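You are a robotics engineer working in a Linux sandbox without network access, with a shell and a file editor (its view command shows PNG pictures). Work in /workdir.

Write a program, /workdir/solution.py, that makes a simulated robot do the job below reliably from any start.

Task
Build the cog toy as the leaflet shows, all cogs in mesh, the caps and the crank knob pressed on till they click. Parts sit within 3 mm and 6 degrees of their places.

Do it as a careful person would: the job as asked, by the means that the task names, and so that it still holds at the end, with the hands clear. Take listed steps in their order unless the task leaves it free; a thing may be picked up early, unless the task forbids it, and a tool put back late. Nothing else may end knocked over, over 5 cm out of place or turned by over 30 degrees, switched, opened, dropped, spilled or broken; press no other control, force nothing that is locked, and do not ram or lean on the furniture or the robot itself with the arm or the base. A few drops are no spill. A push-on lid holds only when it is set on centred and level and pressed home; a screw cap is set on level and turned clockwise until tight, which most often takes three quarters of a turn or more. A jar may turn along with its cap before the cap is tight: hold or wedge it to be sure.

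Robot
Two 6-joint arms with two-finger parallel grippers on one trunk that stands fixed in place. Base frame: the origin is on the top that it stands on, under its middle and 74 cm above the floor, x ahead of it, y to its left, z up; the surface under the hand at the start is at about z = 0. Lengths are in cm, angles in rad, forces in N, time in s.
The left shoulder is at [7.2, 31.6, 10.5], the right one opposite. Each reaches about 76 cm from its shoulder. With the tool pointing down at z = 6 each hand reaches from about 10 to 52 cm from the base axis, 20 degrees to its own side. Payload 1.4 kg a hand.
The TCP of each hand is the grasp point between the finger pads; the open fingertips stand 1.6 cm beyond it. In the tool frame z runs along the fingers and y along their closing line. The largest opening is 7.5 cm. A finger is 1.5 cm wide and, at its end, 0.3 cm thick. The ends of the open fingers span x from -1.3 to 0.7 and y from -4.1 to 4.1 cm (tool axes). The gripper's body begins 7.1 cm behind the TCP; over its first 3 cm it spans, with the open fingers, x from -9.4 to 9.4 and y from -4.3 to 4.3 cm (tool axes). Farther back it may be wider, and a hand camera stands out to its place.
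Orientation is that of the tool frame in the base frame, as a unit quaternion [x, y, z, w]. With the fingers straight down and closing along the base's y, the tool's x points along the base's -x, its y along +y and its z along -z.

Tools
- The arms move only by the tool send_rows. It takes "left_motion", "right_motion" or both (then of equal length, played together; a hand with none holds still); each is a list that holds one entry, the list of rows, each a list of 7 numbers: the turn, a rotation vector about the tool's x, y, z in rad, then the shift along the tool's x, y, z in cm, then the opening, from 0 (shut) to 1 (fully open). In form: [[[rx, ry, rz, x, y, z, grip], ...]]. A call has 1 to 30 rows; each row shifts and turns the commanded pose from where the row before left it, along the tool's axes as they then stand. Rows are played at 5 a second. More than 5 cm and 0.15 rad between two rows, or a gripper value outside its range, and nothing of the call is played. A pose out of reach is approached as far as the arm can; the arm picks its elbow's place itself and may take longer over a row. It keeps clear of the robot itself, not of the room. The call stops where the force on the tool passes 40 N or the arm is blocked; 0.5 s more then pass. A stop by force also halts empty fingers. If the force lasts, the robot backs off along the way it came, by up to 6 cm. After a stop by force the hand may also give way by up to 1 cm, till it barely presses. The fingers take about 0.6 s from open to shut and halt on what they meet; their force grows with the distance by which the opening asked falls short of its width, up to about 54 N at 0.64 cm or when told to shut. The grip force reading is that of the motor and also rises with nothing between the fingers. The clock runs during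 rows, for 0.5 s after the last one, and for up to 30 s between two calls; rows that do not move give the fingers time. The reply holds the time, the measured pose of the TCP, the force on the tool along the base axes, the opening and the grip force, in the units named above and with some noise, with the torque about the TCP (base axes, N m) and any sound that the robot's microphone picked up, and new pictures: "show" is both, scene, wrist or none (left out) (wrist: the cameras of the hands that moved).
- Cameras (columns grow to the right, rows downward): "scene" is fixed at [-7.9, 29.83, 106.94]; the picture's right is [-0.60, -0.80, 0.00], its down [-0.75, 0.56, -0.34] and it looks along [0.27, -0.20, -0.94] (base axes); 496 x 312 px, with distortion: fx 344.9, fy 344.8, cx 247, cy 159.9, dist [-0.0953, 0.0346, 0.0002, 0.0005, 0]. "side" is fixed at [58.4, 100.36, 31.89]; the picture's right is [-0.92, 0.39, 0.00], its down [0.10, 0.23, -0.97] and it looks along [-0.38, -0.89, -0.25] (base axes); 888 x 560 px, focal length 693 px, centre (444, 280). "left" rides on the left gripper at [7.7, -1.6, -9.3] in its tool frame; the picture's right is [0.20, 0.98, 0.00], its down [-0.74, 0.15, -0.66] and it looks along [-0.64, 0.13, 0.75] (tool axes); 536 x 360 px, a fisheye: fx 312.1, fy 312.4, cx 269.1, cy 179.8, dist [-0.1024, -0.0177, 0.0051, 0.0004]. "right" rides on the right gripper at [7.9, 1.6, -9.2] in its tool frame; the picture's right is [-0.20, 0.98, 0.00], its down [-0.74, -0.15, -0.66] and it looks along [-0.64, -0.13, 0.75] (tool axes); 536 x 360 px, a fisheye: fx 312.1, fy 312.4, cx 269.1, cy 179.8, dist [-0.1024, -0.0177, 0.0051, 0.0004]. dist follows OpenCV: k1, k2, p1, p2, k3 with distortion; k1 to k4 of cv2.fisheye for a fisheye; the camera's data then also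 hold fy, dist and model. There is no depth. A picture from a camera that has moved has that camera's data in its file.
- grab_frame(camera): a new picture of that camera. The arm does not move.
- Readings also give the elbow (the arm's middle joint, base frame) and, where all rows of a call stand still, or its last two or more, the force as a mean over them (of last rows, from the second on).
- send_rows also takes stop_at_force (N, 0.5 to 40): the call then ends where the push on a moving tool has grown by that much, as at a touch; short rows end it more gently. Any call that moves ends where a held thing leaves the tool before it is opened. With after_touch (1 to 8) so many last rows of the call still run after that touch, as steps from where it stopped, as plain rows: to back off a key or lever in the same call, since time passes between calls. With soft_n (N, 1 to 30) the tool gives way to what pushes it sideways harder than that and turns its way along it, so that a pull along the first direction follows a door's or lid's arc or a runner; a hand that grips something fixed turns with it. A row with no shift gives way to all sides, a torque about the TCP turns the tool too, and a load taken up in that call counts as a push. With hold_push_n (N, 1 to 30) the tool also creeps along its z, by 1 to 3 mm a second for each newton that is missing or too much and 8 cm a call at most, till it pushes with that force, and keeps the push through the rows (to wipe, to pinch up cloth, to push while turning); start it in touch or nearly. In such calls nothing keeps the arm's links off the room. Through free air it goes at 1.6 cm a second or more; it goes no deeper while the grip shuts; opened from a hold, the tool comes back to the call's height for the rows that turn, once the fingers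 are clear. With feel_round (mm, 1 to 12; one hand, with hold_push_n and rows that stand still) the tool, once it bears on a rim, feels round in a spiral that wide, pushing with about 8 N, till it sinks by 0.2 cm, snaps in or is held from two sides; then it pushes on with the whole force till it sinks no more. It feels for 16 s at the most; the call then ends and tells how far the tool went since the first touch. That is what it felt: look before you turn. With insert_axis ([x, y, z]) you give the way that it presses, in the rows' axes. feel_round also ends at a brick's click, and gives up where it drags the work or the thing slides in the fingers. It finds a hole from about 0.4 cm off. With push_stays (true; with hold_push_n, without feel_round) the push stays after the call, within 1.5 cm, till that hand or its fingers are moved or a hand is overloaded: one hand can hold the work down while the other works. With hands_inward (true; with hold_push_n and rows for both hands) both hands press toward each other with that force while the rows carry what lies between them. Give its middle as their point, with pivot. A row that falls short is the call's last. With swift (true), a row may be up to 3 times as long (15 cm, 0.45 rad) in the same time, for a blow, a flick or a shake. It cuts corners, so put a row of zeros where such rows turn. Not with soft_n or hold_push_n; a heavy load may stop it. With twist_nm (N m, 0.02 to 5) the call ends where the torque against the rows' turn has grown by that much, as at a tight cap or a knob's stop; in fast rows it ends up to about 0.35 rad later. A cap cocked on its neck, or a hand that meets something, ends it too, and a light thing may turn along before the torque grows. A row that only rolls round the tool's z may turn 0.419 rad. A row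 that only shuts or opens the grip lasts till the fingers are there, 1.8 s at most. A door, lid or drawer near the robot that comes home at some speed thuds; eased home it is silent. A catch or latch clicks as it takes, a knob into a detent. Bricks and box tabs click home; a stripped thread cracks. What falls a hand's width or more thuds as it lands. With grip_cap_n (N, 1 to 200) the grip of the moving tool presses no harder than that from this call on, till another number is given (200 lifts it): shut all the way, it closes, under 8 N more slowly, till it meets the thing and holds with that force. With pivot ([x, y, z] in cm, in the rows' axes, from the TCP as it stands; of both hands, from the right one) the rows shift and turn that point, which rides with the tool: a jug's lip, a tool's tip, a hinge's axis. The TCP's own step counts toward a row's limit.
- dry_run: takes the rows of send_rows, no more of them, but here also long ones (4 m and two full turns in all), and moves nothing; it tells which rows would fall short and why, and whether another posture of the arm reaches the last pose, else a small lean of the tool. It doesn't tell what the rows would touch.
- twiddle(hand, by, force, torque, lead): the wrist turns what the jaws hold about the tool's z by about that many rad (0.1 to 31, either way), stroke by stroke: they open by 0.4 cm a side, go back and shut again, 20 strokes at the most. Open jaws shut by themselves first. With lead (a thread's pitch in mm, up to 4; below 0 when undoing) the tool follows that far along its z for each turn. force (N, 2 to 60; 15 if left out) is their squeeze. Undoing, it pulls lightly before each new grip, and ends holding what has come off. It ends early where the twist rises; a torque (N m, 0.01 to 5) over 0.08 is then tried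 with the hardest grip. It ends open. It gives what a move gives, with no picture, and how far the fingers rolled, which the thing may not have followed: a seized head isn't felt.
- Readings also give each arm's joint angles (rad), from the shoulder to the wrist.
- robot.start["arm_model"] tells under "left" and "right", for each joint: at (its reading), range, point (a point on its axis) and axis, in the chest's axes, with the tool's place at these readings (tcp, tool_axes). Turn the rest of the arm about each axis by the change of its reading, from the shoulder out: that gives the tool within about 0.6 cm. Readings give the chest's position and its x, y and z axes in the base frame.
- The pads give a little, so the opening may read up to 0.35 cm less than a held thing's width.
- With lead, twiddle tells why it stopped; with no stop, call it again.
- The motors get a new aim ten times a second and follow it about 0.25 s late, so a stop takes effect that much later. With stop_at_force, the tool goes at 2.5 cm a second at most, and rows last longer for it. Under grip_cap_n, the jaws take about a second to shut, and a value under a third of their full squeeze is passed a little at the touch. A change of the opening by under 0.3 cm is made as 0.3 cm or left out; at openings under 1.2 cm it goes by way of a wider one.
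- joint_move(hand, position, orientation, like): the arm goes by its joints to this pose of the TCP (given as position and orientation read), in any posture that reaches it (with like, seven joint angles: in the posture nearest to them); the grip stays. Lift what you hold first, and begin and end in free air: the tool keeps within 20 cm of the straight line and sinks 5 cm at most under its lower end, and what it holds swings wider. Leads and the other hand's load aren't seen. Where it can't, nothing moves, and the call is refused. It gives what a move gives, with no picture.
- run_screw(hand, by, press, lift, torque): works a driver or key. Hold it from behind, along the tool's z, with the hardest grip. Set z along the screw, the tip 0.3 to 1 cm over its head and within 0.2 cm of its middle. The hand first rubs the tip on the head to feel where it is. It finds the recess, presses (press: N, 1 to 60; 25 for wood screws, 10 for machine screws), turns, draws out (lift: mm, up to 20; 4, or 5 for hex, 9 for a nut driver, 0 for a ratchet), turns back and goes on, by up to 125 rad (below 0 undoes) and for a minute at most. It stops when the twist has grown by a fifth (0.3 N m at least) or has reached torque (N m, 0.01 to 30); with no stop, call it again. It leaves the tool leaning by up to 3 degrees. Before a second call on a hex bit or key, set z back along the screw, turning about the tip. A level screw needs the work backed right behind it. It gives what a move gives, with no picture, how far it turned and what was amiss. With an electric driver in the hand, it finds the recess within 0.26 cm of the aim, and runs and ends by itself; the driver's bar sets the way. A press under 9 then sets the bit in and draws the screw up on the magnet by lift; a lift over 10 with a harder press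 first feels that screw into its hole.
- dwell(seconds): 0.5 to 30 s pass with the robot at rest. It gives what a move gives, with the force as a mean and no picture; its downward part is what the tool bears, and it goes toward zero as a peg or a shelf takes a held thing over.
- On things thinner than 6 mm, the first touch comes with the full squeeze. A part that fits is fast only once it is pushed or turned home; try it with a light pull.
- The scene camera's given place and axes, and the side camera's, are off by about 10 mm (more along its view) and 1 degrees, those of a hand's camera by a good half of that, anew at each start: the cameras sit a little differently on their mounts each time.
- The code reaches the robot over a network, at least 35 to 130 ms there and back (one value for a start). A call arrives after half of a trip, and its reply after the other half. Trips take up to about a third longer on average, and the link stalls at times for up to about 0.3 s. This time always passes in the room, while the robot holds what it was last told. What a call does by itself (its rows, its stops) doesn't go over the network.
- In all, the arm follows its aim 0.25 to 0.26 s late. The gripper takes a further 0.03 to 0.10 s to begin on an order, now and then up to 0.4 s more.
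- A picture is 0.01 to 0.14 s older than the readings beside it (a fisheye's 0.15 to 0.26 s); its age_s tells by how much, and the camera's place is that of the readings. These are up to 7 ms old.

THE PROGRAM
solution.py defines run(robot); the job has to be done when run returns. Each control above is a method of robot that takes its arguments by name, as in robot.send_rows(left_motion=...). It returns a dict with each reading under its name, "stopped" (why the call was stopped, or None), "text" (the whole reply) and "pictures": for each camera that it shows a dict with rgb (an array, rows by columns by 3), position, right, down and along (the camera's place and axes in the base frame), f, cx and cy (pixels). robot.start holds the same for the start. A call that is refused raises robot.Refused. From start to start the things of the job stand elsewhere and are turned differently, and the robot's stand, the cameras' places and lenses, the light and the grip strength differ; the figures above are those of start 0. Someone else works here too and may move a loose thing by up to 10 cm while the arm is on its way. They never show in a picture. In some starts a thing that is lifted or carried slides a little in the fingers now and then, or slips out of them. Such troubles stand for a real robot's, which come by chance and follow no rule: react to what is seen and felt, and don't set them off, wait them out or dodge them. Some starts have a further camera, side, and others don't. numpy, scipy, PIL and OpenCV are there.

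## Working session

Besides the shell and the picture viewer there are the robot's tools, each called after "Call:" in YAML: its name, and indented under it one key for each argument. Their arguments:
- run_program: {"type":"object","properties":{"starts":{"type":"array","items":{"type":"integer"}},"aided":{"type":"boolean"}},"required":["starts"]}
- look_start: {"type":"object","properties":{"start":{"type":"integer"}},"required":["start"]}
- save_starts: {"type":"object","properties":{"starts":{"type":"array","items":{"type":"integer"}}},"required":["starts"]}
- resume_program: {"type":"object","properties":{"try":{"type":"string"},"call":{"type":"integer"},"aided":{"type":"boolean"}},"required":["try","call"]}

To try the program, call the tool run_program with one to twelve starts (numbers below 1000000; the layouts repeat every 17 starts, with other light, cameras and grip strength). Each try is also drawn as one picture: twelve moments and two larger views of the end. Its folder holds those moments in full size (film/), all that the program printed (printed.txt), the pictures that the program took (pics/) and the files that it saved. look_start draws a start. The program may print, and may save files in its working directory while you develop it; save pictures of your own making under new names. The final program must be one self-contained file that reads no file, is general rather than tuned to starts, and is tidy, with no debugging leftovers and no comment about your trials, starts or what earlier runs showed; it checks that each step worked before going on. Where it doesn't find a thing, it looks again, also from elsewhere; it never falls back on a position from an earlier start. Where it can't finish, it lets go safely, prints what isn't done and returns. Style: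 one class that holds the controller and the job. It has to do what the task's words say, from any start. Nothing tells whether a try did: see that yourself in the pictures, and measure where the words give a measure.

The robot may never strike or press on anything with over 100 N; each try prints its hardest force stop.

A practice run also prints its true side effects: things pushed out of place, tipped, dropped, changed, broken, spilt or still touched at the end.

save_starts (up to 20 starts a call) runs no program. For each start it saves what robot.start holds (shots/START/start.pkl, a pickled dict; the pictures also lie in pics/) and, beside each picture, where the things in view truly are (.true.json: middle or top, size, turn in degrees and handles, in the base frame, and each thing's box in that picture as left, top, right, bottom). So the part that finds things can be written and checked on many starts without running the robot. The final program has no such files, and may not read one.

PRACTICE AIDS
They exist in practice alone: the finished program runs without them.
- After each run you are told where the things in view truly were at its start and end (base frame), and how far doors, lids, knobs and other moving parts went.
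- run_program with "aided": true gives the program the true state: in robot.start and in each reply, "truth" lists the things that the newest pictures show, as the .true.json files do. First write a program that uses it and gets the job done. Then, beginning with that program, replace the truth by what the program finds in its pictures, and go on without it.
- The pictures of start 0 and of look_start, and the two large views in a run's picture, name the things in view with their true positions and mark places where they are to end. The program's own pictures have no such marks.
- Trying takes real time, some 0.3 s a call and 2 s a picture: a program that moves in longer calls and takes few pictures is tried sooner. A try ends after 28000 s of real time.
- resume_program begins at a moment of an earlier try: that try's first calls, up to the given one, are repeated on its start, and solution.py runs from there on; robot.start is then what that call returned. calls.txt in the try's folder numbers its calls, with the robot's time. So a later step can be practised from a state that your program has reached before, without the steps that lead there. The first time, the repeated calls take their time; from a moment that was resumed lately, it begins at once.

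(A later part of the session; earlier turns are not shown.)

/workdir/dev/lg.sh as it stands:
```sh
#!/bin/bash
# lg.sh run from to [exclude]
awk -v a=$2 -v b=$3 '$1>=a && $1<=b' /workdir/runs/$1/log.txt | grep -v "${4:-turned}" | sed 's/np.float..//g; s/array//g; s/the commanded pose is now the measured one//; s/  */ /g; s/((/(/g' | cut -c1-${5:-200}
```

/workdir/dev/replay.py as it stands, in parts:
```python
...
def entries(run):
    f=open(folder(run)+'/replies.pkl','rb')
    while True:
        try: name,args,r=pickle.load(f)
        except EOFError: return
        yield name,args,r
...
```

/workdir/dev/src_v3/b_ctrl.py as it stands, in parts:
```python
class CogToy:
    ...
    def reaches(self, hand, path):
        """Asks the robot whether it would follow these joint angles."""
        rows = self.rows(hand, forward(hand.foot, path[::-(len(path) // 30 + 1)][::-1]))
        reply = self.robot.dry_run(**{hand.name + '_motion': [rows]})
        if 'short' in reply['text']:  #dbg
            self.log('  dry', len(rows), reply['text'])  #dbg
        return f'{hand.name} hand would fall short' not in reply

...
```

Call:
run_program:
  starts: [2,11,6,13,1,14,15,16,3,4,9]
  aided: true

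```text
start 2: the program ran to its end; ended at 725 s after 478 calls; force stops 1, the hardest at 41 N; side effects: cog knob is still touched; picture: runs/015_start2/film.png
truly, at the start (base frame, cm): cog board middle [22.9, -0.6, 3.7], turned -103.0 degrees; red cog middle [46.7, -36.4, 1.1], turned -103.0 degrees; tall spacer middle [8.8, 14.0, 1.2], turned -39.0 degrees; yellow cog middle [40.3, 9.1, 1.4], turned -106.0 degrees; short spacer middle [38.9, 36.5, 0.5], turned -115.0 degrees; green cog middle [39.4, -24.8, 1.1], turned 0.0 degrees; short spacer middle [11.9, 23.5, 0.5], turned 74.0 degrees; blue cog middle [18.1, 41.3, 1.1], turned 75.0 degrees; short spacer middle [14.3, -29.1, 0.5], turned 34.0 degrees; purple cog middle [47.1, -6.9, 1.1], turned -62.0 degrees; short spacer middle [35.9, -31.2, 0.5], turned 150.0 degrees; axle cap middle [37.7, 30.8, 0.8], turned 150.0 degrees; axle cap middle [18.8, 23.6, 0.8], turned 91.0 degrees; axle cap middle [37.6, 22.6, 0.8], turned 176.0 degrees; axle cap middle [35.1, -38.7, 0.8], turned 165.0 degrees; axle cap middle [19.2, -20.4, 0.8], turned -146.0 degrees
truly, at the end (base frame, cm): cog board middle [22.9, -0.5, 3.7], turned -103.0 degrees; red cog middle [25.6, 7.9, 5.5], turned 45.0 degrees; tall spacer middle [25.6, 7.9, 3.2], turned 23.0 degrees; yellow cog middle [21.9, 3.0, 4.3], turned 3.0 degrees; short spacer middle [21.9, 3.0, 2.5], turned 165.0 degrees; green cog middle [25.6, -1.8, 4.0], turned -8.0 degrees; short spacer middle [21.5, -5.6, 2.5], turned -71.0 degrees; blue cog middle [21.5, -5.6, 4.0], turned 100.0 degrees; short spacer middle [23.3, -10.8, 2.5], turned 116.0 degrees; purple cog middle [23.2, -10.8, 4.0], turned -11.0 degrees; short spacer middle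 [25.6, -1.8, 2.5], turned -138.0 degrees; axle cap middle [21.9, 3.1, 6.4], turned 91.0 degrees; axle cap middle [23.3, -10.8, 5.9], turned -145.0 degrees; axle cap middle [25.6, 7.9, 7.4], turned -179.0 degrees; axle cap middle [21.5, -5.5, 5.9], turned -118.0 degrees; axle cap middle [25.6, -1.8, 5.9], turned -98.0 degrees
Stopped because there is nowhere to put the knob. Not put on: knob at axle 1.
100 left hand out of reach, approached as far as the arm can; 360 there is no room to put the knob down; 390 stopped in row 6 (right hand): the force on the tool pas; 474 the knob does not go on; 476 there is nowhere to put the knob; 476 there is nowhere to put the knob; 476 there is nowhere to put the knob; 476 there is nowhere to put the knob; 476 there is nowhere to put the knob; 476 there is nowhere to put the knob; 476 there is nowhere to put the knob; 476 there is nowhere to put the knob;

start 11: the program ran to its end; ended at 567 s after 912 calls; force stops 0; side effects: none; picture: runs/015_start11/film.png
truly, at the start (base frame, cm): cog board middle [27.3, -11.8, 3.7], turned -93.0 degrees; red cog middle [38.1, -36.4, 1.1], turned 75.0 degrees; tall spacer middle [45.1, -17.7, 1.2], turned -79.0 degrees; yellow cog middle [31.1, 14.2, 1.4], turned 177.0 degrees; short spacer middle [50.8, 4.2, 0.5], turned 148.0 degrees; green cog middle [17.6, -44.8, 1.1], turned -165.0 degrees; short spacer middle [24.7, 31.4, 0.5], turned 125.0 degrees; blue cog middle [15.2, 21.1, 1.1], turned -103.0 degrees; short spacer middle [39.7, -51.1, 0.5], turned -178.0 degrees; purple cog middle [54.2, -38.5, 1.1], turned -47.0 degrees; short spacer middle [47.1, -50.6, 0.5], turned 37.0 degrees; axle cap middle [45.9, -6.0, 0.8], turned -36.0 degrees; axle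 cap middle [40.0, -12.2, 0.8], turned -12.0 degrees; axle cap middle [48.8, 14.0, 0.8], turned 37.0 degrees; axle cap middle [14.8, -29.7, 0.8], turned 72.0 degrees; axle cap middle [24.9, -44.2, 0.8], turned -57.0 degrees
truly, at the end (base frame, cm): cog board middle [27.3, -11.8, 3.7], turned -93.0 degrees; red cog middle [28.5, -3.0, 5.5], turned -135.0 degrees; tall spacer middle [28.5, -3.0, 3.2], turned -58.0 degrees; yellow cog middle [25.7, -8.4, 4.3], turned 164.0 degrees; short spacer middle [26.7, -17.0, 2.5], turned 159.0 degrees; green cog middle [30.1, -12.5, 4.0], turned -62.0 degrees; short spacer middle [29.4, -21.8, 2.5], turned -2.0 degrees; blue cog middle [26.7, -17.0, 4.0], turned 133.0 degrees; short spacer middle [25.6, -8.4, 2.5], turned -93.0 degrees; purple cog middle [29.4, -21.8, 4.0], turned -22.0 degrees; short spacer middle [30.1, -12.6, 2.5], turned 36.0 degrees; axle cap middle [30.1, -12.5, 5.9], turned -115.0 degrees; axle cap middle [28.5, -3.0, 7.4], turned 16.0 degrees; axle cap middle [26.7, -16.9, 5.9], turned -11.0 degrees; axle cap middle [14.8, -29.7, 0.8], turned 72.0 degrees; axle cap middle [25.7, -8.4, 6.4], turned 33.0 degrees
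Stopped because there is no clear way. Not put on: cap at axle 5, knob at axle 1.
201 there is no clear way; 346 there is no clear way; 361 there is no clear way; 363 stopped in row 15 (right hand): the arm was blocked (arm; 378 there is no clear way; 393 there is no clear way; 407 there is no clear way; 422 there is no clear way; 437 there is no clear way; 452 there is no clear way; 467 there is no clear way; 481 there is no clear way; 496 there is no clear way; 511 there is no clear way; 526 there is no clear way; 541 there is no clear way; 555 there is no clear way; 570 th

start 6: the program ran to its end; ended at 868 s after 654 calls; force stops 0; side effects: none; picture: runs/015_start6/film.png
truly, at the start (base frame, cm): cog board middle [37.0, -15.9, 3.7], turned -45.0 degrees; red cog middle [66.0, -43.9, 1.1], turned 162.0 degrees; tall spacer middle [44.6, -1.2, 1.2], turned -92.0 degrees; yellow cog middle [12.4, -6.3, 1.4], turned 157.0 degrees; short spacer middle [7.6, 7.2, 0.5], turned 19.0 degrees; green cog middle [55.4, -50.9, 1.1], turned 169.0 degrees; short spacer middle [21.8, 6.6, 0.5], turned -47.0 degrees; blue cog middle [15.2, 23.6, 1.1], turned -148.0 degrees; short spacer middle [42.7, -49.0, 0.5], turned 161.0 degrees; purple cog middle [40.9, -38.9, 1.1], turned 60.0 degrees; short spacer middle [58.6, -31.1, 0.5], turned -82.0 degrees; axle cap middle [37.6, 5.1, 0.8], turned -7.0 degrees; axle cap middle [37.0, 15.2, 0.8], turned -63.0 degrees; axle cap middle [28.5, 12.0, 0.8], turned -48.0 degrees; axle cap middle [67.5, -24.6, 0.8], turned -83.0 degrees; axle cap middle [52.4, -26.0, 0.8], turned 124.0 degrees
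truly, at the end (base frame, cm): cog board middle [30.2, -22.9, 3.7], turned -42.0 degrees; red cog middle [24.1, -16.5, 5.5], turned -142.0 degrees; tall spacer middle [24.2, -16.5, 3.2], turned 150.0 degrees; yellow cog middle [26.6, -22.1, 4.3], turned 106.0 degrees; short spacer middle [33.9, -26.6, 2.5], turned -58.0 degrees; green cog middle [32.5, -21.1, 4.0], turned -146.0 degrees; short spacer middle [26.5, -22.1, 2.5], turned -106.0 degrees; blue cog middle [33.8, -26.5, 4.0], turned 86.0 degrees; short spacer middle [32.6, -21.1, 2.5], turned -165.0 degrees; purple cog middle [39.3, -27.5, 4.0], turned 73.0 degrees; short spacer middle [39.4, -27.5, 2.5], turned -130.0 degrees; axle cap middle [26.5, -22.0, 6.4], turned -142.0 degrees; axle cap middle [33.8, -26.6, 5.9], turned -76.0 degrees; axle cap middle [32.6, -21.1, 5.9], turned 165.0 degrees; axle cap middle [39.4, -27.5, 5.9], turned -79.0 degrees; axle cap middle [24.1, -16.5, 7.4], turned 51.0 degrees
Stopped because no hand can take the knob. Not put on: knob at axle 1.
170 left hand out of reach, approached as far as the arm can; 185 there is no clear way; 205 there is no clear way; 414 the fingers missed the knob; 422 no hand can take the knob; 461 the fingers missed the knob; 465 no hand can take the knob; 468 no hand can take the knob; 471 no hand can take the knob; 471 no hand can take the knob; 475 no hand can take the knob; 516 the fingers missed the knob; 521 no hand can take the knob; 524 no hand can take the knob; 527 no hand can take the knob; 527 no

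start 13: the program ran to its end; ended at 569 s after 375 calls; force stops 0; side effects: none; picture: runs/015_start13/film.png
truly, at the start (base frame, cm): cog board middle [29.2, -0.2, 3.7], turned -7.0 degrees; red cog middle [26.0, -28.9, 1.1], turned -120.0 degrees; tall spacer middle [42.6, 22.7, 1.2], turned 13.0 degrees; yellow cog middle [21.9, 18.2, 1.4], turned -81.0 degrees; short spacer middle [44.7, 16.4, 0.5], turned -61.0 degrees; green cog middle [50.5, -37.6, 1.1], turned -39.0 degrees; short spacer middle [25.7, 32.7, 0.5], turned 21.0 degrees; blue cog middle [35.2, 33.3, 1.1], turned 115.0 degrees; short spacer middle [37.4, -27.4, 0.5], turned -146.0 degrees; purple cog middle [16.4, -15.0, 1.1], turned 90.0 degrees; short spacer middle [50.5, -28.2, 0.5], turned 20.0 degrees; axle cap middle [33.4, 18.9, 0.8], turned 91.0 degrees; axle cap middle [45.4, 43.6, 0.8], turned -4.0 degrees; axle cap middle [25.4, 37.1, 0.8], turned -85.0 degrees; axle cap middle [36.2, -35.1, 0.8], turned 26.0 degrees; axle cap middle [32.4, -13.1, 0.8], turned 118.0 degrees
truly, at the end (base frame, cm): cog board middle [29.2, -0.2, 3.7], turned -7.0 degrees; red cog middle [20.5, 1.6, 5.5], turned -15.0 degrees; tall spacer middle [20.6, 1.7, 3.2], turned -35.0 degrees; yellow cog middle [25.7, -1.5, 4.3], turned -132.0 degrees; short spacer middle [25.7, -1.6, 2.5], turned -127.0 degrees; green cog middle [30.2, 2.6, 4.0], turned 18.0 degrees; short spacer middle [30.1, 2.6, 2.5], turned -1.0 degrees; blue cog middle [34.3, -1.1, 4.0], turned -16.0 degrees; short spacer middle [34.3, -1.1, 2.5], turned 159.0 degrees; purple cog middle [39.4, 1.3, 4.0], turned 130.0 degrees; short spacer middle [39.4, 1.3, 2.5], turned 62.0 degrees; axle cap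 middle [20.5, 1.6, 7.4], turned 57.0 degrees; axle cap middle [30.1, 2.6, 5.9], turned -68.0 degrees; axle cap middle [39.4, 1.3, 5.9], turned 31.0 degrees; axle cap middle [34.3, -1.1, 5.9], turned 158.0 degrees; axle cap middle [25.7, -1.5, 6.4], turned 159.0 degrees
The cog toy is built.
248 the cap slipped out of the fingers

start 1: the program ran to its end; ended at 664 s after 429 calls; force stops 0; side effects: none; picture: runs/015_start1/film.png
truly, at the start (base frame, cm): cog board middle [26.5, -12.8, 3.7], turned -92.0 degrees; red cog middle [22.0, -36.6, 1.1], turned 11.0 degrees; tall spacer middle [9.5, 10.4, 1.2], turned -100.0 degrees; yellow cog middle [11.3, -3.6, 1.4], turned -73.0 degrees; short spacer middle [28.8, 13.9, 0.5], turned -50.0 degrees; green cog middle [32.9, -37.4, 1.1], turned -152.0 degrees; short spacer middle [42.7, -0.3, 0.5], turned -28.0 degrees; blue cog middle [33.8, 29.2, 1.1], turned 119.0 degrees; short spacer middle [41.0, -33.6, 0.5], turned 111.0 degrees; purple cog middle [53.6, -48.8, 1.1], turned -124.0 degrees; short spacer middle [49.1, -16.0, 0.5], turned 61.0 degrees; axle cap middle [48.2, 8.2, 0.8], turned -8.0 degrees; axle cap middle [42.9, 11.3, 0.8], turned 0.0 degrees; axle cap middle [47.1, 29.4, 0.8], turned -46.0 degrees; axle cap middle [32.1, -47.1, 0.8], turned 165.0 degrees; axle cap middle [54.9, -39.6, 0.8], turned 4.0 degrees
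truly, at the end (base frame, cm): cog board middle [26.5, -12.8, 3.7], turned -91.0 degrees; red cog middle [27.6, -4.0, 5.5], turned -10.0 degrees; tall spacer middle [27.6, -4.0, 3.2], turned -91.0 degrees; yellow cog middle [24.8, -9.5, 4.3], turned -78.0 degrees; short spacer middle [28.9, -22.8, 2.5], turned 143.0 degrees; green cog middle [29.3, -13.5, 4.0], turned -116.0 degrees; short spacer middle [26.0, -18.0, 2.5], turned -148.0 degrees; blue cog middle [26.1, -18.0, 4.0], turned 0.0 degrees; short spacer middle [24.8, -9.4, 2.5], turned 157.0 degrees; purple cog middle [28.9, -22.8, 4.0], turned -148.0 degrees; short spacer middle [29.4, -13.5, 2.5], turned -14.0 degrees; axle cap middle [28.9, -22.8, 5.9], turned -67.0 degrees; axle cap middle [29.4, -13.5, 5.9], turned -75.0 degrees; axle cap middle [24.8, -9.5, 6.4], turned 146.0 degrees; axle cap middle [27.5, -4.0, 7.4], turned -148.0 degrees; axle cap middle [26.1, -18.0, 5.9], turned -145.0 degrees
The cog toy is built.
364 there is no clear way

start 14: the program ran to its end; ended at 202 s after 154 calls; force stops 0; side effects: none; picture: runs/015_start14/film.png
truly, at the start (base frame, cm): cog board middle [24.6, -16.0, 3.7], turned -86.0 degrees; red cog middle [15.1, -43.9, 1.1], turned 141.0 degrees; tall spacer middle [54.5, -1.8, 1.2], turned -69.0 degrees; yellow cog middle [0.6, -14.5, 1.4], turned 176.0 degrees; short spacer middle [24.5, 5.3, 0.5], turned 177.0 degrees; green cog middle [3.3, -56.8, 1.1], turned 105.0 degrees; short spacer middle [27.6, 13.1, 0.5], turned 27.0 degrees; blue cog middle [19.8, 15.1, 1.1], turned 35.0 degrees; short spacer middle [38.0, -25.9, 0.5], turned 71.0 degrees; purple cog middle [39.2, -60.1, 1.1], turned -139.0 degrees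; short spacer middle [28.5, -50.6, 0.5], turned -151.0 degrees; axle cap middle [13.1, 23.9, 0.8], turned 41.0 degrees; axle cap middle [37.4, -18.7, 0.8], turned -120.0 degrees; axle cap middle [44.3, -30.9, 0.8], turned -165.0 degrees; axle cap middle [29.4, -55.0, 0.8], turned -125.0 degrees; crank knob middle [30.1, -38.3, 0.9], turned -161.0 degrees
truly, at the end (base frame, cm): cog board middle [24.6, -16.0, 3.7], turned -86.0 degrees; red cog middle [15.1, -43.9, 1.1], turned 141.0 degrees; tall spacer middle [54.5, -1.8, 1.2], turned -69.0 degrees; yellow cog middle [0.6, -14.5, 1.4], turned 176.0 degrees; short spacer middle [27.6, -16.4, 2.5], turned 147.0 degrees; green cog middle [3.3, -56.8, 1.1], turned 105.0 degrees; short spacer middle [27.9, -25.8, 2.5], turned -123.0 degrees; blue cog middle [19.8, 15.1, 1.1], turned 35.0 degrees; short spacer middle [22.7, -12.8, 2.5], turned 115.0 degrees; purple cog middle [39.2, -60.1, 1.1], turned -139.0 degrees; short spacer middle [24.7, -21.2, 2.5], turned -73.0 degrees; axle cap middle [6.4, 14.9, 0.8], turned -158.0 degrees; axle cap middle [13.1, 23.9, 0.8], turned 41.0 degrees; axle cap middle [37.4, -18.7, 0.8], turned -120.0 degrees; axle cap middle [44.3, -30.9, 0.8], turned -165.0 degrees; axle cap middle [29.4, -55.0, 0.8], turned -125.0 degrees
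Stopped because no hand can take the tall spacer. Not put on: tall spacer at axle 1, green cog at axle 3, yellow cog at axle 2, blue cog at axle 4, purple cog at axle 5, red cog at axle 1, cap at axle 1, cap at axle 2, cap at axle 3, cap at axle 4, cap at axle 5, knob at axle 1.
112 no hand can take the tall spacer; 114 no hand can take the tall spacer; 116 no hand can take the tall spacer; 118 no hand can take the tall spacer; 120 no hand can take the tall spacer; 122 no hand can take the tall spacer; 124 no hand can take the tall spacer; 126 no hand can take the tall spacer; 128 no hand can take the tall spacer; 130 no hand can take the tall spacer; 132 no hand can take the tall spacer; 134 no hand can take the tall spacer; 136 no hand can take the tall spacer; 138 no

start 15: the program ran to its end; ended at 539 s after 372 calls; force stops 0; side effects: none; picture: runs/015_start15/film.png
truly, at the start (base frame, cm): cog board middle [29.9, -13.1, 3.7], turned -90.0 degrees; red cog middle [24.6, -53.1, 1.1], turned 3.0 degrees; tall spacer middle [42.6, -3.1, 1.2], turned 119.0 degrees; yellow cog middle [36.2, 12.6, 1.4], turned 12.0 degrees; short spacer middle [37.2, 4.9, 0.5], turned 76.0 degrees; green cog middle [18.9, -36.5, 1.1], turned -176.0 degrees; short spacer middle [12.0, 17.6, 0.5], turned -137.0 degrees; blue cog middle [35.5, 34.5, 1.1], turned -99.0 degrees; short spacer middle [15.7, -12.2, 0.5], turned -33.0 degrees; purple cog middle [37.5, -40.7, 1.1], turned 178.0 degrees; short spacer middle [24.2, -30.5, 0.5], turned -10.0 degrees; axle cap middle [49.8, 20.0, 0.8], turned -54.0 degrees; axle cap middle [19.6, 22.3, 0.8], turned 169.0 degrees; axle cap middle [24.0, 10.8, 0.8], turned -152.0 degrees; axle cap middle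 [48.4, -30.2, 0.8], turned -175.0 degrees; axle cap middle [47.2, -26.0, 0.8], turned 98.0 degrees
truly, at the end (base frame, cm): cog board middle [29.9, -13.0, 3.7], turned -90.0 degrees; red cog middle [30.7, -4.2, 5.5], turned -2.0 degrees; tall spacer middle [30.7, -4.2, 3.2], turned 134.0 degrees; yellow cog middle [28.1, -9.8, 4.3], turned -3.0 degrees; green cog middle [32.7, -13.6, 4.0], turned -73.0 degrees; short spacer middle [29.6, -18.2, 2.5], turned -78.0 degrees; blue cog middle [29.6, -18.2, 4.0], turned 147.0 degrees; purple cog middle [32.6, -23.0, 4.0], turned -142.0 degrees; short spacer middle [32.6, -23.0, 2.5], turned 66.0 degrees; axle cap middle [32.6, -23.0, 5.9], turned -173.0 degrees; axle cap middle [29.6, -18.2, 5.9], turned -37.0 degrees; axle cap middle [32.8, -13.7, 5.9], turned -102.0 degrees; axle cap middle [28.1, -9.8, 6.4], turned -69.0 degrees; axle cap middle [30.7, -4.2, 7.4], turned -94.0 degrees; crank knob middle [33.4, -4.3, 7.6], turned -139.0 degrees; orange two-by-three brick middle [32.9, 82.2, 1.2], turned -89.0 degrees
The cog toy is built.

start 16: the program ran to its end; ended at 528 s after 358 calls; force stops 0; side effects: none; picture: runs/015_start16/film.png
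truly, at the start (base frame, cm): cog board middle [20.0, 4.6, 3.7], turned -88.0 degrees; red cog middle [14.0, -18.8, 1.1], turned 16.0 degrees; tall spacer middle [33.5, 9.4, 1.2], turned -174.0 degrees; yellow cog middle [36.5, 20.1, 1.4], turned 98.0 degrees; short spacer middle [41.5, 7.4, 0.5], turned 55.0 degrees; green cog middle [26.0, -35.9, 1.1], turned -109.0 degrees; short spacer middle [45.0, 49.6, 0.5], turned -153.0 degrees; blue cog middle [29.2, 47.7, 1.1], turned 39.0 degrees; short spacer middle [27.3, -14.4, 0.5], turned 35.0 degrees; purple cog middle [46.0, -31.5, 1.1], turned -4.0 degrees; short spacer middle [35.3, -23.0, 0.5], turned 155.0 degrees; axle cap middle [22.5, 33.5, 0.8], turned -53.0 degrees; axle cap middle [36.1, 34.0, 0.8], turned -71.0 degrees; axle cap middle [42.2, 2.4, 0.8], turned -27.0 degrees; axle cap middle [48.2, 14.2, 0.8], turned 72.0 degrees; axle cap middle [31.6, -0.9, 0.8], turned 14.0 degrees
truly, at the end (base frame, cm): cog board middle [20.0, 4.6, 3.7], turned -88.0 degrees; red cog middle [20.5, 13.5, 5.5], turned -155.0 degrees; tall spacer middle [20.5, 13.4, 3.2], turned -180.0 degrees; yellow cog middle [18.0, 7.8, 4.3], turned 80.0 degrees; short spacer middle [18.0, 7.8, 2.5], turned 100.0 degrees; green cog middle [22.8, 4.1, 4.0], turned 30.0 degrees; short spacer middle [22.9, -5.2, 2.5], turned 116.0 degrees; blue cog middle [19.8, -0.6, 4.0], turned -25.0 degrees; short spacer middle [22.8, 4.1, 2.5], turned 109.0 degrees; purple cog middle [23.0, -5.2, 4.0], turned 69.0 degrees; short spacer middle [19.8, -0.6, 2.5], turned -161.0 degrees; axle cap middle [18.1, 7.8, 6.4], turned -97.0 degrees; axle cap middle [20.5, 13.4, 7.4], turned -116.0 degrees; axle cap middle [19.8, -0.6, 5.9], turned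 -120.0 degrees; axle cap middle [22.9, -5.2, 5.9], turned 87.0 degrees; axle cap middle [22.9, 4.1, 5.9], turned 75.0 degrees
The cog toy is built.

start 3: the program ran to its end; ended at 573 s after 396 calls; force stops 0; side effects: none; picture: runs/015_start3/film.png
truly, at the start (base frame, cm): cog board middle [28.8, 19.7, 3.7], turned -88.0 degrees; red cog middle [18.7, -3.3, 1.1], turned -100.0 degrees; tall spacer middle [19.6, 48.5, 1.2], turned 132.0 degrees; yellow cog middle [44.8, 30.1, 1.4], turned 127.0 degrees; short spacer middle [36.7, 58.8, 0.5], turned 144.0 degrees; green cog middle [12.6, -16.7, 1.1], turned 49.0 degrees; short spacer middle [37.5, 52.6, 0.5], turned 180.0 degrees; blue cog middle [8.0, 44.8, 1.1], turned -14.0 degrees; short spacer middle [39.4, -0.2, 0.5], turned 115.0 degrees; purple cog middle [51.3, -11.3, 1.1], turned -170.0 degrees; short spacer middle [12.8, 18.2, 0.5], turned -161.0 degrees; axle cap middle [44.9, 40.5, 0.8], turned 120.0 degrees; axle cap middle [8.8, 55.1, 0.8], turned -174.0 degrees; axle cap middle [25.8, 52.1, 0.8], turned 178.0 degrees; axle cap middle [29.4, -7.7, 0.8], turned -26.0 degrees; axle cap middle [40.9, 9.8, 0.8], turned 137.0 degrees
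truly, at the end (base frame, cm): cog board middle [28.8, 19.7, 3.7], turned -88.0 degrees; red cog middle [29.2, 28.5, 5.5], turned -32.0 degrees; tall spacer middle [29.3, 28.5, 3.2], turned 87.0 degrees; yellow cog middle [27.0, 22.9, 4.3], turned 162.0 degrees; short spacer middle [31.8, 9.8, 2.5], turned 75.0 degrees; green cog middle [31.7, 19.1, 4.0], turned 125.0 degrees; short spacer middle [26.9, 23.0, 2.5], turned 118.0 degrees; blue cog middle [28.7, 14.5, 4.0], turned -160.0 degrees; short spacer middle [28.6, 14.5, 2.5], turned 0.0 degrees; purple cog middle [31.7, 9.9, 4.0], turned -135.0 degrees; axle cap middle [28.7, 14.5, 5.9], turned 16.0 degrees; axle cap middle [29.3, 28.5, 7.4], turned 112.0 degrees; axle cap middle [26.9, 22.9, 6.4], turned 118.0 degrees; axle cap middle [31.8, 9.9, 5.9], turned 4.0 degrees; axle cap middle [31.7, 19.2, 5.9], turned 93.0 degrees; crank knob middle [31.6, 27.1, 7.6], turned -70.0 degrees
The cog toy is built.
130 the short spacer does not go on

start 4: the program ran to its end; ended at 579 s after 383 calls; force stops 0; side effects: none; picture: runs/015_start4/film.png
truly, at the start (base frame, cm): cog board middle [29.9, -13.5, 3.7], turned -90.0 degrees; red cog middle [14.3, -17.0, 1.1], turned -83.0 degrees; tall spacer middle [38.7, 14.7, 1.2], turned -175.0 degrees; yellow cog middle [34.6, 29.7, 1.4], turned -29.0 degrees; short spacer middle [40.1, 10.0, 0.5], turned -73.0 degrees; green cog middle [25.0, -52.8, 1.1], turned 26.0 degrees; short spacer middle [35.7, 5.4, 0.5], turned -39.0 degrees; blue cog middle [25.5, 14.6, 1.1], turned -29.0 degrees; short spacer middle [34.7, -33.4, 0.5], turned 160.0 degrees; purple cog middle [18.8, -36.3, 1.1], turned 144.0 degrees; short spacer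 middle [53.7, -43.0, 0.5], turned 63.0 degrees; axle cap middle [44.1, 15.0, 0.8], turned -173.0 degrees; axle cap middle [18.0, -2.5, 0.8], turned -49.0 degrees; axle cap middle [17.8, 22.9, 0.8], turned -82.0 degrees; axle cap middle [34.7, -37.6, 0.8], turned 63.0 degrees; axle cap middle [46.3, -30.1, 0.8], turned 99.0 degrees
truly, at the end (base frame, cm): cog board middle [29.9, -13.5, 3.7], turned -90.0 degrees; red cog middle [30.6, -4.7, 5.5], turned -63.0 degrees; tall spacer middle [30.6, -4.8, 3.2], turned 160.0 degrees; yellow cog middle [28.1, -10.2, 4.3], turned -109.0 degrees; short spacer middle [32.6, -23.4, 2.5], turned -117.0 degrees; green cog middle [32.7, -14.2, 4.0], turned 112.0 degrees; short spacer middle [32.8, -14.1, 2.5], turned -158.0 degrees; blue cog middle [29.6, -18.7, 4.0], turned 113.0 degrees; short spacer middle [28.1, -10.2, 2.5], turned 176.0 degrees; purple cog middle [32.5, -23.4, 4.0], turned 153.0 degrees; short spacer middle [29.6, -18.7, 2.5], turned 153.0 degrees; axle cap middle [32.6, -23.4, 5.9], turned 158.0 degrees; axle cap middle [30.6, -4.7, 7.4], turned -153.0 degrees; axle cap middle [29.6, -18.7, 5.9], turned -98.0 degrees; axle cap middle [28.1, -10.2, 6.4], turned 122.0 degrees; axle cap middle [32.8, -14.1, 5.9], turned 159.0 degrees
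The cog toy is built.

start 9: the program ran to its end; ended at 552 s after 392 calls; force stops 0; side effects: none; picture: runs/015_start9/film.png
truly, at the start (base frame, cm): cog board middle [27.5, -3.9, 3.7], turned -87.0 degrees; red cog middle [32.7, -39.2, 1.1], turned 104.0 degrees; tall spacer middle [16.7, 33.6, 1.2], turned -10.0 degrees; yellow cog middle [37.9, 39.1, 1.4], turned 72.0 degrees; short spacer middle [4.5, 13.2, 0.5], turned -36.0 degrees; green cog middle [9.9, -13.4, 1.1], turned -93.0 degrees; short spacer middle [16.6, 23.3, 0.5], turned 51.0 degrees; blue cog middle [52.0, 31.0, 1.1], turned 118.0 degrees; short spacer middle [41.8, 4.5, 0.5], turned 29.0 degrees; purple cog middle [36.4, -24.4, 1.1], turned -158.0 degrees; short spacer middle [21.3, -42.8, 0.5], turned -12.0 degrees; axle cap middle [27.3, 16.6, 0.8], turned 179.0 degrees; axle cap middle [34.9, 14.6, 0.8], turned -74.0 degrees; axle cap middle [42.9, -6.9, 0.8], turned -154.0 degrees; axle cap middle [41.0, -15.9, 0.8], turned 56.0 degrees; axle cap middle [11.7, -21.1, 0.8], turned 131.0 degrees
truly, at the end (base frame, cm): cog board middle [27.6, -4.0, 3.7], turned -88.0 degrees; red cog middle [28.0, 4.9, 5.5], turned -154.0 degrees; tall spacer middle [28.1, 4.9, 3.2], turned 85.0 degrees; yellow cog middle [25.7, -0.7, 4.3], turned -3.0 degrees; short spacer middle [30.5, -4.4, 2.5], turned -153.0 degrees; green cog middle [30.5, -4.4, 4.0], turned -106.0 degrees; short spacer middle [30.6, -13.8, 2.5], turned 173.0 degrees; blue cog middle [27.5, -9.2, 4.0], turned 59.0 degrees; short spacer middle [27.5, -9.1, 2.5], turned 30.0 degrees; purple cog middle [30.6, -13.7, 4.0], turned -140.0 degrees; short spacer middle [25.7, -0.7, 2.5], turned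 78.0 degrees; axle cap middle [28.0, 4.9, 7.4], turned -148.0 degrees; axle cap middle [27.5, -9.2, 5.9], turned -115.0 degrees; axle cap middle [30.5, -4.4, 5.9], turned 147.0 degrees; axle cap middle [25.7, -0.7, 6.4], turned 117.0 degrees; axle cap middle [30.7, -13.8, 5.9], turned 87.0 degrees
The cog toy is built.
89 the short spacer can not be put on as it is held; 93 the short spacer can not be put on as it is held; 320 there is no clear way; 324 left hand out of reach, approached as far as the arm can
```

```bash
cd /workdir/dev; ./lg.sh 015_start2 335 402 'turned\|glide' 190 | head -60
```

```text
335 == knob 0 free ([ 20.26, -31.66, 0.86]), 'lying', (48.2)) right [ 14.5 -48. 0.9] 0.0 tilts 18 18
336 travel left [19.43 43.46 14. ] way 1 rows 21 2.08 0.47
338 travel right [ 19.87 -31.5 5.28] way 1 rows 5 1.58 1.2
339 hover (0.71), 48, ([-0.23, 0.18, -0.09, 0. , 0. , 0.01]), ([0.01, 0.02, 0.07])) [ 0.04 -0.04]
342 gripped 1.66
343 == knob 0 held ([ 19.96, -31.49, 3.63]), 'lying', (47.4)) right [ 14.5 -48. 0.9] 0 tilts 18 18
345 travel right [ 14.99 -48. 5.68] way 2 rows 24 1.48 0.55
346 held 0.86 0 32 [ 0.08 -0.04 0.13 0. -0.01 -0. ]
350 == knob 0 free ([ 14.51, -48.16, 0.9 ]), 'lying', (6.0)) right [21. 35.63 0.17] 0.0 tilts 25 54
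352 travel right [ 18.22 -48.18 5.32] way 2 rows 27 1.62 1.2
353 hover (0.76), 46, ([-0.04, 0.09, -0.01, 0. , -0. , 0. ]), ([0.01, 0.02, 0.07])) [ 0.04 -0.04]
356 gripped 1.68
357 == knob 0 held ([ 14.34, -48. , 3.81]), 'lying', (5.2)) right [21. 35.63 0.17] 0 tilts 26 54
358 travel right [21. 35.16 7.42] way 2 rows 38 0.97 0.71
360 held 0.78 0 32 [ 0.28 -0.03 -0.1 -0. -0.02 -0. ]
360 TROUBLE there is no room to put the knob down
360 == knob 0 held ([20.95, 34.87, 3.66]), 'upright', (16.1)) right board 0 tilts 53 63
363 travel right [25.32 4.71 11.94] way 4 rows 22 1.53 1.2
365 held 0.73 0 32 [ 0.04 -0.01 -0.04 -0. -0.01 -0. ]
365 board 0.75 295 [ 0.05 -0.11 0.03 -0.01 0. -0.01] [0.01 0.03 0.01]
373 REPLY {'the right tool went since the first touch': [0.02, 0.19, -0.12]} opening 1.66
373 felt [0.48 1.41 0.78]
375 held 0.66 0 31 [-0.22 -0.04 0.02 0.01 0.02 0. ]
375 board 0.63 310 [-0.06 -0.01 0.02 -0.01 0. -0. ] [0.01 0.02 0.01]
389 REPLY {'stopped': 'stopped in row 6 (right hand): the force on the tool passed its limit at 41 N (the readings are from after the stop); ', 'stops so far': '1, the hardest at 41 N'} open
390 REPLY {'stops so far': '1, the hardest at 41 N'} opening 1.66
390 TROUBLE stopped in row 6 (right hand): the force on the tool passed its limit at 41 N (the readings are from after the stop); 
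391 REPLY {'stops so far': '1, the hardest at 41 N'} opening 1.66
392 REPLY {'stops so far': '1, the hardest at 41 N'} opening 1.66
393 REPLY {'stops so far': '1, the hardest at 41 N'} opening 1.66
393 == knob 0 held ([27.86, 8.15, 10.83]), 'upright', (17.4)) right board 0 tilts 75 64
395 travel right [25.79 4.71 11.76] way 2 rows 7 1.3 1.2
396 REPLY {'stops so far': '1, the hardest at 41 N'} opening 1.66
397 REPLY {'stops so far': '1, the hardest at 41 N'} opening 1.66
397 held 0.71 0 31 [-0.03 0.01 -0.13 0. -0.01 -0. ]
397 board 0.72 329 [ 0.2 -0.15 -0.12 -0.01 -0.01 0. ] [0.03 0.03 0.01]
398 REPLY {'stops so far': '1, the hardest at 41 N'} opening 1.66
399 REPLY {'stops so far': '1, the hardest at 41 N'} opening 1.66
400 REPLY {'stops so far': '1, the hardest at 41 N'} opening 1.66
401 REPLY {'stops so far': '1, the hardest at 41 N'} opening 1.66
402 REPLY {'stops so far': '1, the hardest at 41 N'} opening 1.66
```

View /workdir/runs/015_start2/film.png

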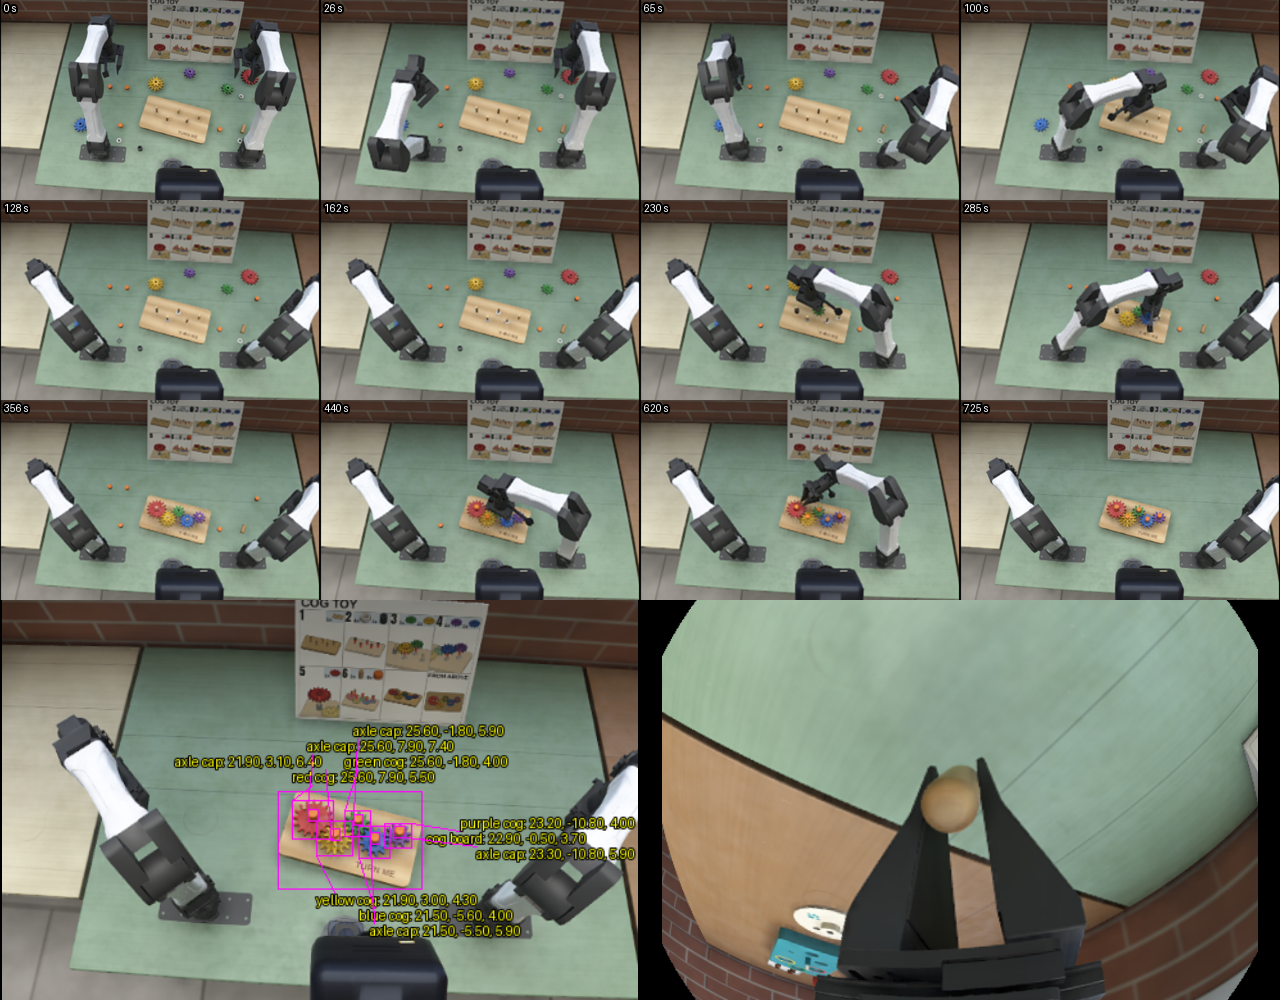

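```bash
cd /workdir/dev; ./lg.sh 015_start11 330 380 'turned\|glide' 260 | sed 's/hand would fall short//; s/the arm would meet the robot.s body/BODY/g; s/no clear posture reaches the last pose from here/NOPOST/; s/another posture of the arm reaches the last pose/OTHERPOST/' | cut -c1-210 | head -64; echo; ./lg.sh 015_start11 380 2000 'turned\|glide' | grep '==' | cut -d' ' -f9- | cut -c1-90 | sed 's/([0-9.]*))//' | sort | uniq -c
```

```text
330 travel left [19.44 43.41 14. ] way 1 rows 26 1.52 1.15
346 travel right [ 13.7 -30.38 5.6 ] way 5 rows False -0.4 1.2
346 TROUBLE there is no clear way
346 == cap 4 free ([ 13.57, -29.84, 0. ]), 'upright', (9.0)) right board -2.26 tilts 10 10
361 travel right [ 15.33 -31.27 5.58] way 5 rows False -0.4 1.2
361 TROUBLE there is no clear way
361 == cap 4 free ([ 13.57, -29.84, 0. ]), 'upright', (10.6)) right board -2.26 tilts 10 10
362 travel right [ 15.65 -30.77 5.58] way 1 rows 15 1.9 1.2
363 REPLY {'stopped': "stopped in row 15 (right hand): the arm was blocked (arm near the robot's body); ", 'stops so far': 1} opening 7.46
363 TROUBLE stopped in row 15 (right hand): the arm was blocked (arm near the robot's body); 
363 == cap 4 free ([ 13.57, -29.84, 0. ]), 'upright', (11.3)) right [ 19.5 -40.5 0. ] 0.0 tilts 25 25
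378 travel right [ 13.7 -30.38 5.6 ] way 5 rows False -10.65 -10.25
378 TROUBLE there is no clear way
378 == cap 4 free ([ 13.57, -29.84, 0. ]), 'upright', (12.8)) right board -2.26 tilts 0 0

      7 0. ]), 'upright',  right [ 19.5 -40.5 0. ] 0.0 tilts 25 25
      1 0. ]), 'upright',  right [ 19.5 -40.5 0. ] 2.26 tilts 25 25
      7 0. ]), 'upright',  right board -2.26 tilts 0 0
     13 0. ]), 'upright',  right board -2.26 tilts 10 10
      7 0. ]), 'upright',  right board 2.26 tilts 18 18
```

```bash
cd /workdir/dev; cat > dl.sh <<'EOF'
#!/bin/bash
./lg.sh $1 $2 $3 'cog turned\|glide' 900 | sed 's/[a-z]* hand would fall short//; s/the arm would meet the robot.s body/BODY/g; s/no clear posture reaches the last pose from here/NOPOST/; s/another posture of the arm reaches the last pose/OTHERPOST/; s/it does with the tool turned by/TURN/; s/ rad about the base axes//; s/short by //' | cut -c1-${4:-170}
EOF
chmod +x dl.sh; ./dl.sh 015_start11 330 380 | awk 'NR<8 || (NR>17 && NR<22) || NR>34'; python - <<'EOF'
from replay import *
import itertools
for i,(n,a,r) in enumerate(itertools.islice(entries('015_start11'),365)):
    if i in(362,363):print(i,n,r['text'][:900])
EOF
```

```text
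330 travel left [19.44 43.41 14. ] way 1 rows 26 1.52 1.15
332 dry 8 : row 7 (row 7: BODY; 1.4 cm and 0.07 rad; NOPOST; TURN [-0.052, 0.227, 0.105])
333 dry 9 : row 8 (row 8: BODY; 1.5 cm and 0.07 rad; NOPOST; TURN [-0.052, 0.227, 0.105])
334 dry 9 : row 8, 9 (row 8: BODY; 2.5 cm and 0.087 rad; NOPOST; TURN [-0.052, 0.227, 0.105])
335 dry 10 : row 9, 10 (row 9: BODY; 2.6 cm and 0.087 rad; NOPOST; TURN [-0.052, 0.227, 0.105])
336 dry 11 : row 10, 11 (row 10: BODY; 2.5 cm and 0.087 rad; NOPOST; TURN [-0.052, 0.227, 0.105])
337 dry 11 : row 10, 11 (row 10: BODY; 2.5 cm and 0.087 rad; NOPOST; TURN [-0.052, 0.227, 0.105])
346 TROUBLE there is no clear way
346 == cap 4 free ([ 13.57, -29.84, 0. ]), 'upright', (9.0)) right board -2.26 tilts 10 10
347 dry 14 : row 11, 12, 13, 14 (row 11: BODY; 0.7 cm and 0.07 rad; NOPOST; TURN [0.017, 0.262, -0.035])
348 dry 15 : row 12, 13, 14, 15 (row 12: BODY; 0.7 cm and 0.07 rad; NOPOST; TURN [0.017, 0.262, -0.035])
361 travel right [ 15.33 -31.27 5.58] way 5 rows False -0.4 1.2
361 TROUBLE there is no clear way
361 == cap 4 free ([ 13.57, -29.84, 0. ]), 'upright', (10.6)) right board -2.26 tilts 10 10
362 travel right [ 15.65 -30.77 5.58] way 1 rows 15 1.9 1.2
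363 REPLY {'stopped': "stopped in row 15 (right hand): the arm was blocked (arm near the robot's body); ", 'stops so far': 1} opening 7.46
363 TROUBLE stopped in row 15 (right hand): the arm was blocked (arm near the robot's body); 
363 == cap 4 free ([ 13.57, -29.84, 0. ]), 'upright', (11.3)) right [ 19.5 -40.5 0. ] 0.0 tilts 25 25
364 dry 18 : row 2, 3, 4, 5, 6, 7, 8, 9, 10, 11, 12, 13, 14, 15, 16, 17, 18 (row 2: BODY; 0.6 cm and 0.122 rad; NOPOST; TURN [0.14, 0.209, 0.07])
365 dry 20 : row 8, 9, 10, 11, 12, 13, 14, 15, 16, 17, 18, 19, 20 (row 8: BODY; 0.5 cm and 0.122 rad; NOPOST; TURN [0.14, 0.209, 0.07])
366 dry 21 : row 2, 3, 4, 5, 6, 7, 8, 9, 10, 11, 12, 13, 14, 15, 16, 17, 18, 19, 20, 21 (row 2: BODY; 0.5 cm and 0.122 rad; NOPOST; TURN [0.14, 0.209, 0.07])
367 dry 23 : row 16, 17, 18, 19, 20, 21, 22 (row 16: BODY; 0.2 cm and 0.122 rad; NOPOST; TURN [0.14, 0.209, 0.07])
368 dry 24 : row 19, 20, 21, 22, 23 (row 19: BODY; 1.0 cm and 0.122 rad; NOPOST; TURN [0.14, 0.209, 0.07])
369 dry 24 : row 10, 11 (row 10: BODY; 1.0 cm and 0.122 rad; NOPOST; TURN [0.14, 0.209, 0.07])
370 dry 23 : row 21, 22 (row 21: BODY; 0.6 cm and 0.122 rad; NOPOST; TURN [0.14, 0.209, 0.07])
371 dry 15 : row 14, 15 (row 14: BODY; 4.9 cm and 0.175 rad; NOPOST; TURN [0.14, 0.209, 0.07])
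372 dry 22 : row 10, 11, 12, 13, 14, 15, 16, 17, 18, 19, 20, 21, 22 (row 10: BODY; 0.3 cm and 0.052 rad; NOPOST; TURN [0.14, 0.209, 0.07])
373 dry 23 : row 2, 3, 4, 5, 6, 7, 8, 9, 10, 11, 12, 13, 14, 15, 16, 17, 18, 19, 20, 21, 22, 23 (row 2: BODY; 0.5 cm and 0.122 rad; NOPOST; TURN [0.14, 0.209, 0.07])
374 dry 25 : row 22, 23, 24 (row 22: BODY; 1.9 cm and 0.105 rad; NOPOST; TURN [0.14, 0.209, 0.07])
375 dry 26 : row 23, 24, 25 (row 23: BODY; 1.8 cm and 0.105 rad; NOPOST; TURN [0.14, 0.209, 0.07])
376 dry 26 : row 23, 24, 25 (row 23: BODY; 2.0 cm and 0.105 rad; NOPOST; TURN [0.14, 0.209, 0.07])
377 dry 24 : row 22, 23 (row 22: BODY; 0.7 cm and 0.122 rad; NOPOST; TURN [0.14, 0.209, 0.07])
378 dry 17 : row 16, 17 (row 16: BODY; 4.2 cm and 0.227 rad; NOPOST; TURN [0.14, 0.209, 0.07])
378 travel right [ 13.7 -30.38 5.6 ] way 5 rows False -10.65 -10.25
378 TROUBLE there is no clear way
378 == cap 4 free ([ 13.57, -29.84, 0. ]), 'upright', (12.8)) right board -2.26 tilts 0 0
379 dry 3 : row 2, 3 (row 2: BODY; 0.6 cm and 0.052 rad; NOPOST; TURN [0.017, 0.262, 0.0])
380 dry 5 : row 4, 5 (row 4: BODY; 1.9 cm and 0.035 rad; NOPOST; TURN [0.017, 0.262, 0.0])
362 dry_run every row is in reach
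363 send_rows time: 515.3
left_position: [20.15, 43.81, 13.85]
left_orientation: [-0.377, 0.924, 0.02, 0.051]
left_force: [0.3, -0.7, 0.0]
left_moment: [-0.03, 0.0, -0.02]
left_opening: 3.07
left_grasp_force: 0.2
left_joint angles: [-0.775, -0.215, 0.0, 1.95, 1.297, 1.569, 0.0]
left_elbow: [3.41, 27.41, 36.3]
right_position: [17.44, -30.81, 6.15]
right_orientation: [-0.389, 0.919, -0.039, -0.045]
right_force: [-1.4, 0.7, -0.6]
right_moment: [-0.02, 0.01, -0.01]
right_opening: 7.46
right_grasp_force: 0.1
right_joint angles: [0.26, -0.396, 0.0, 2.419, 1.197, 1.66, -0.538]
right_elbow: [-1.89, -32.11, 34.92]
right joints allow a turn about the tool's z of: [0.0, -0.175]
chest position: [0.0, -0.03, 10.5]
chest axes: [[1.0, 0.0, 0.0], [0.0, 1.0, 0.0], [0.0, 0.0, 1.0]]
stops so far: 1
stopped in row 15 (right hand): the arm was blocked (arm near the robot's body); the commanded pose is now the measured one
```

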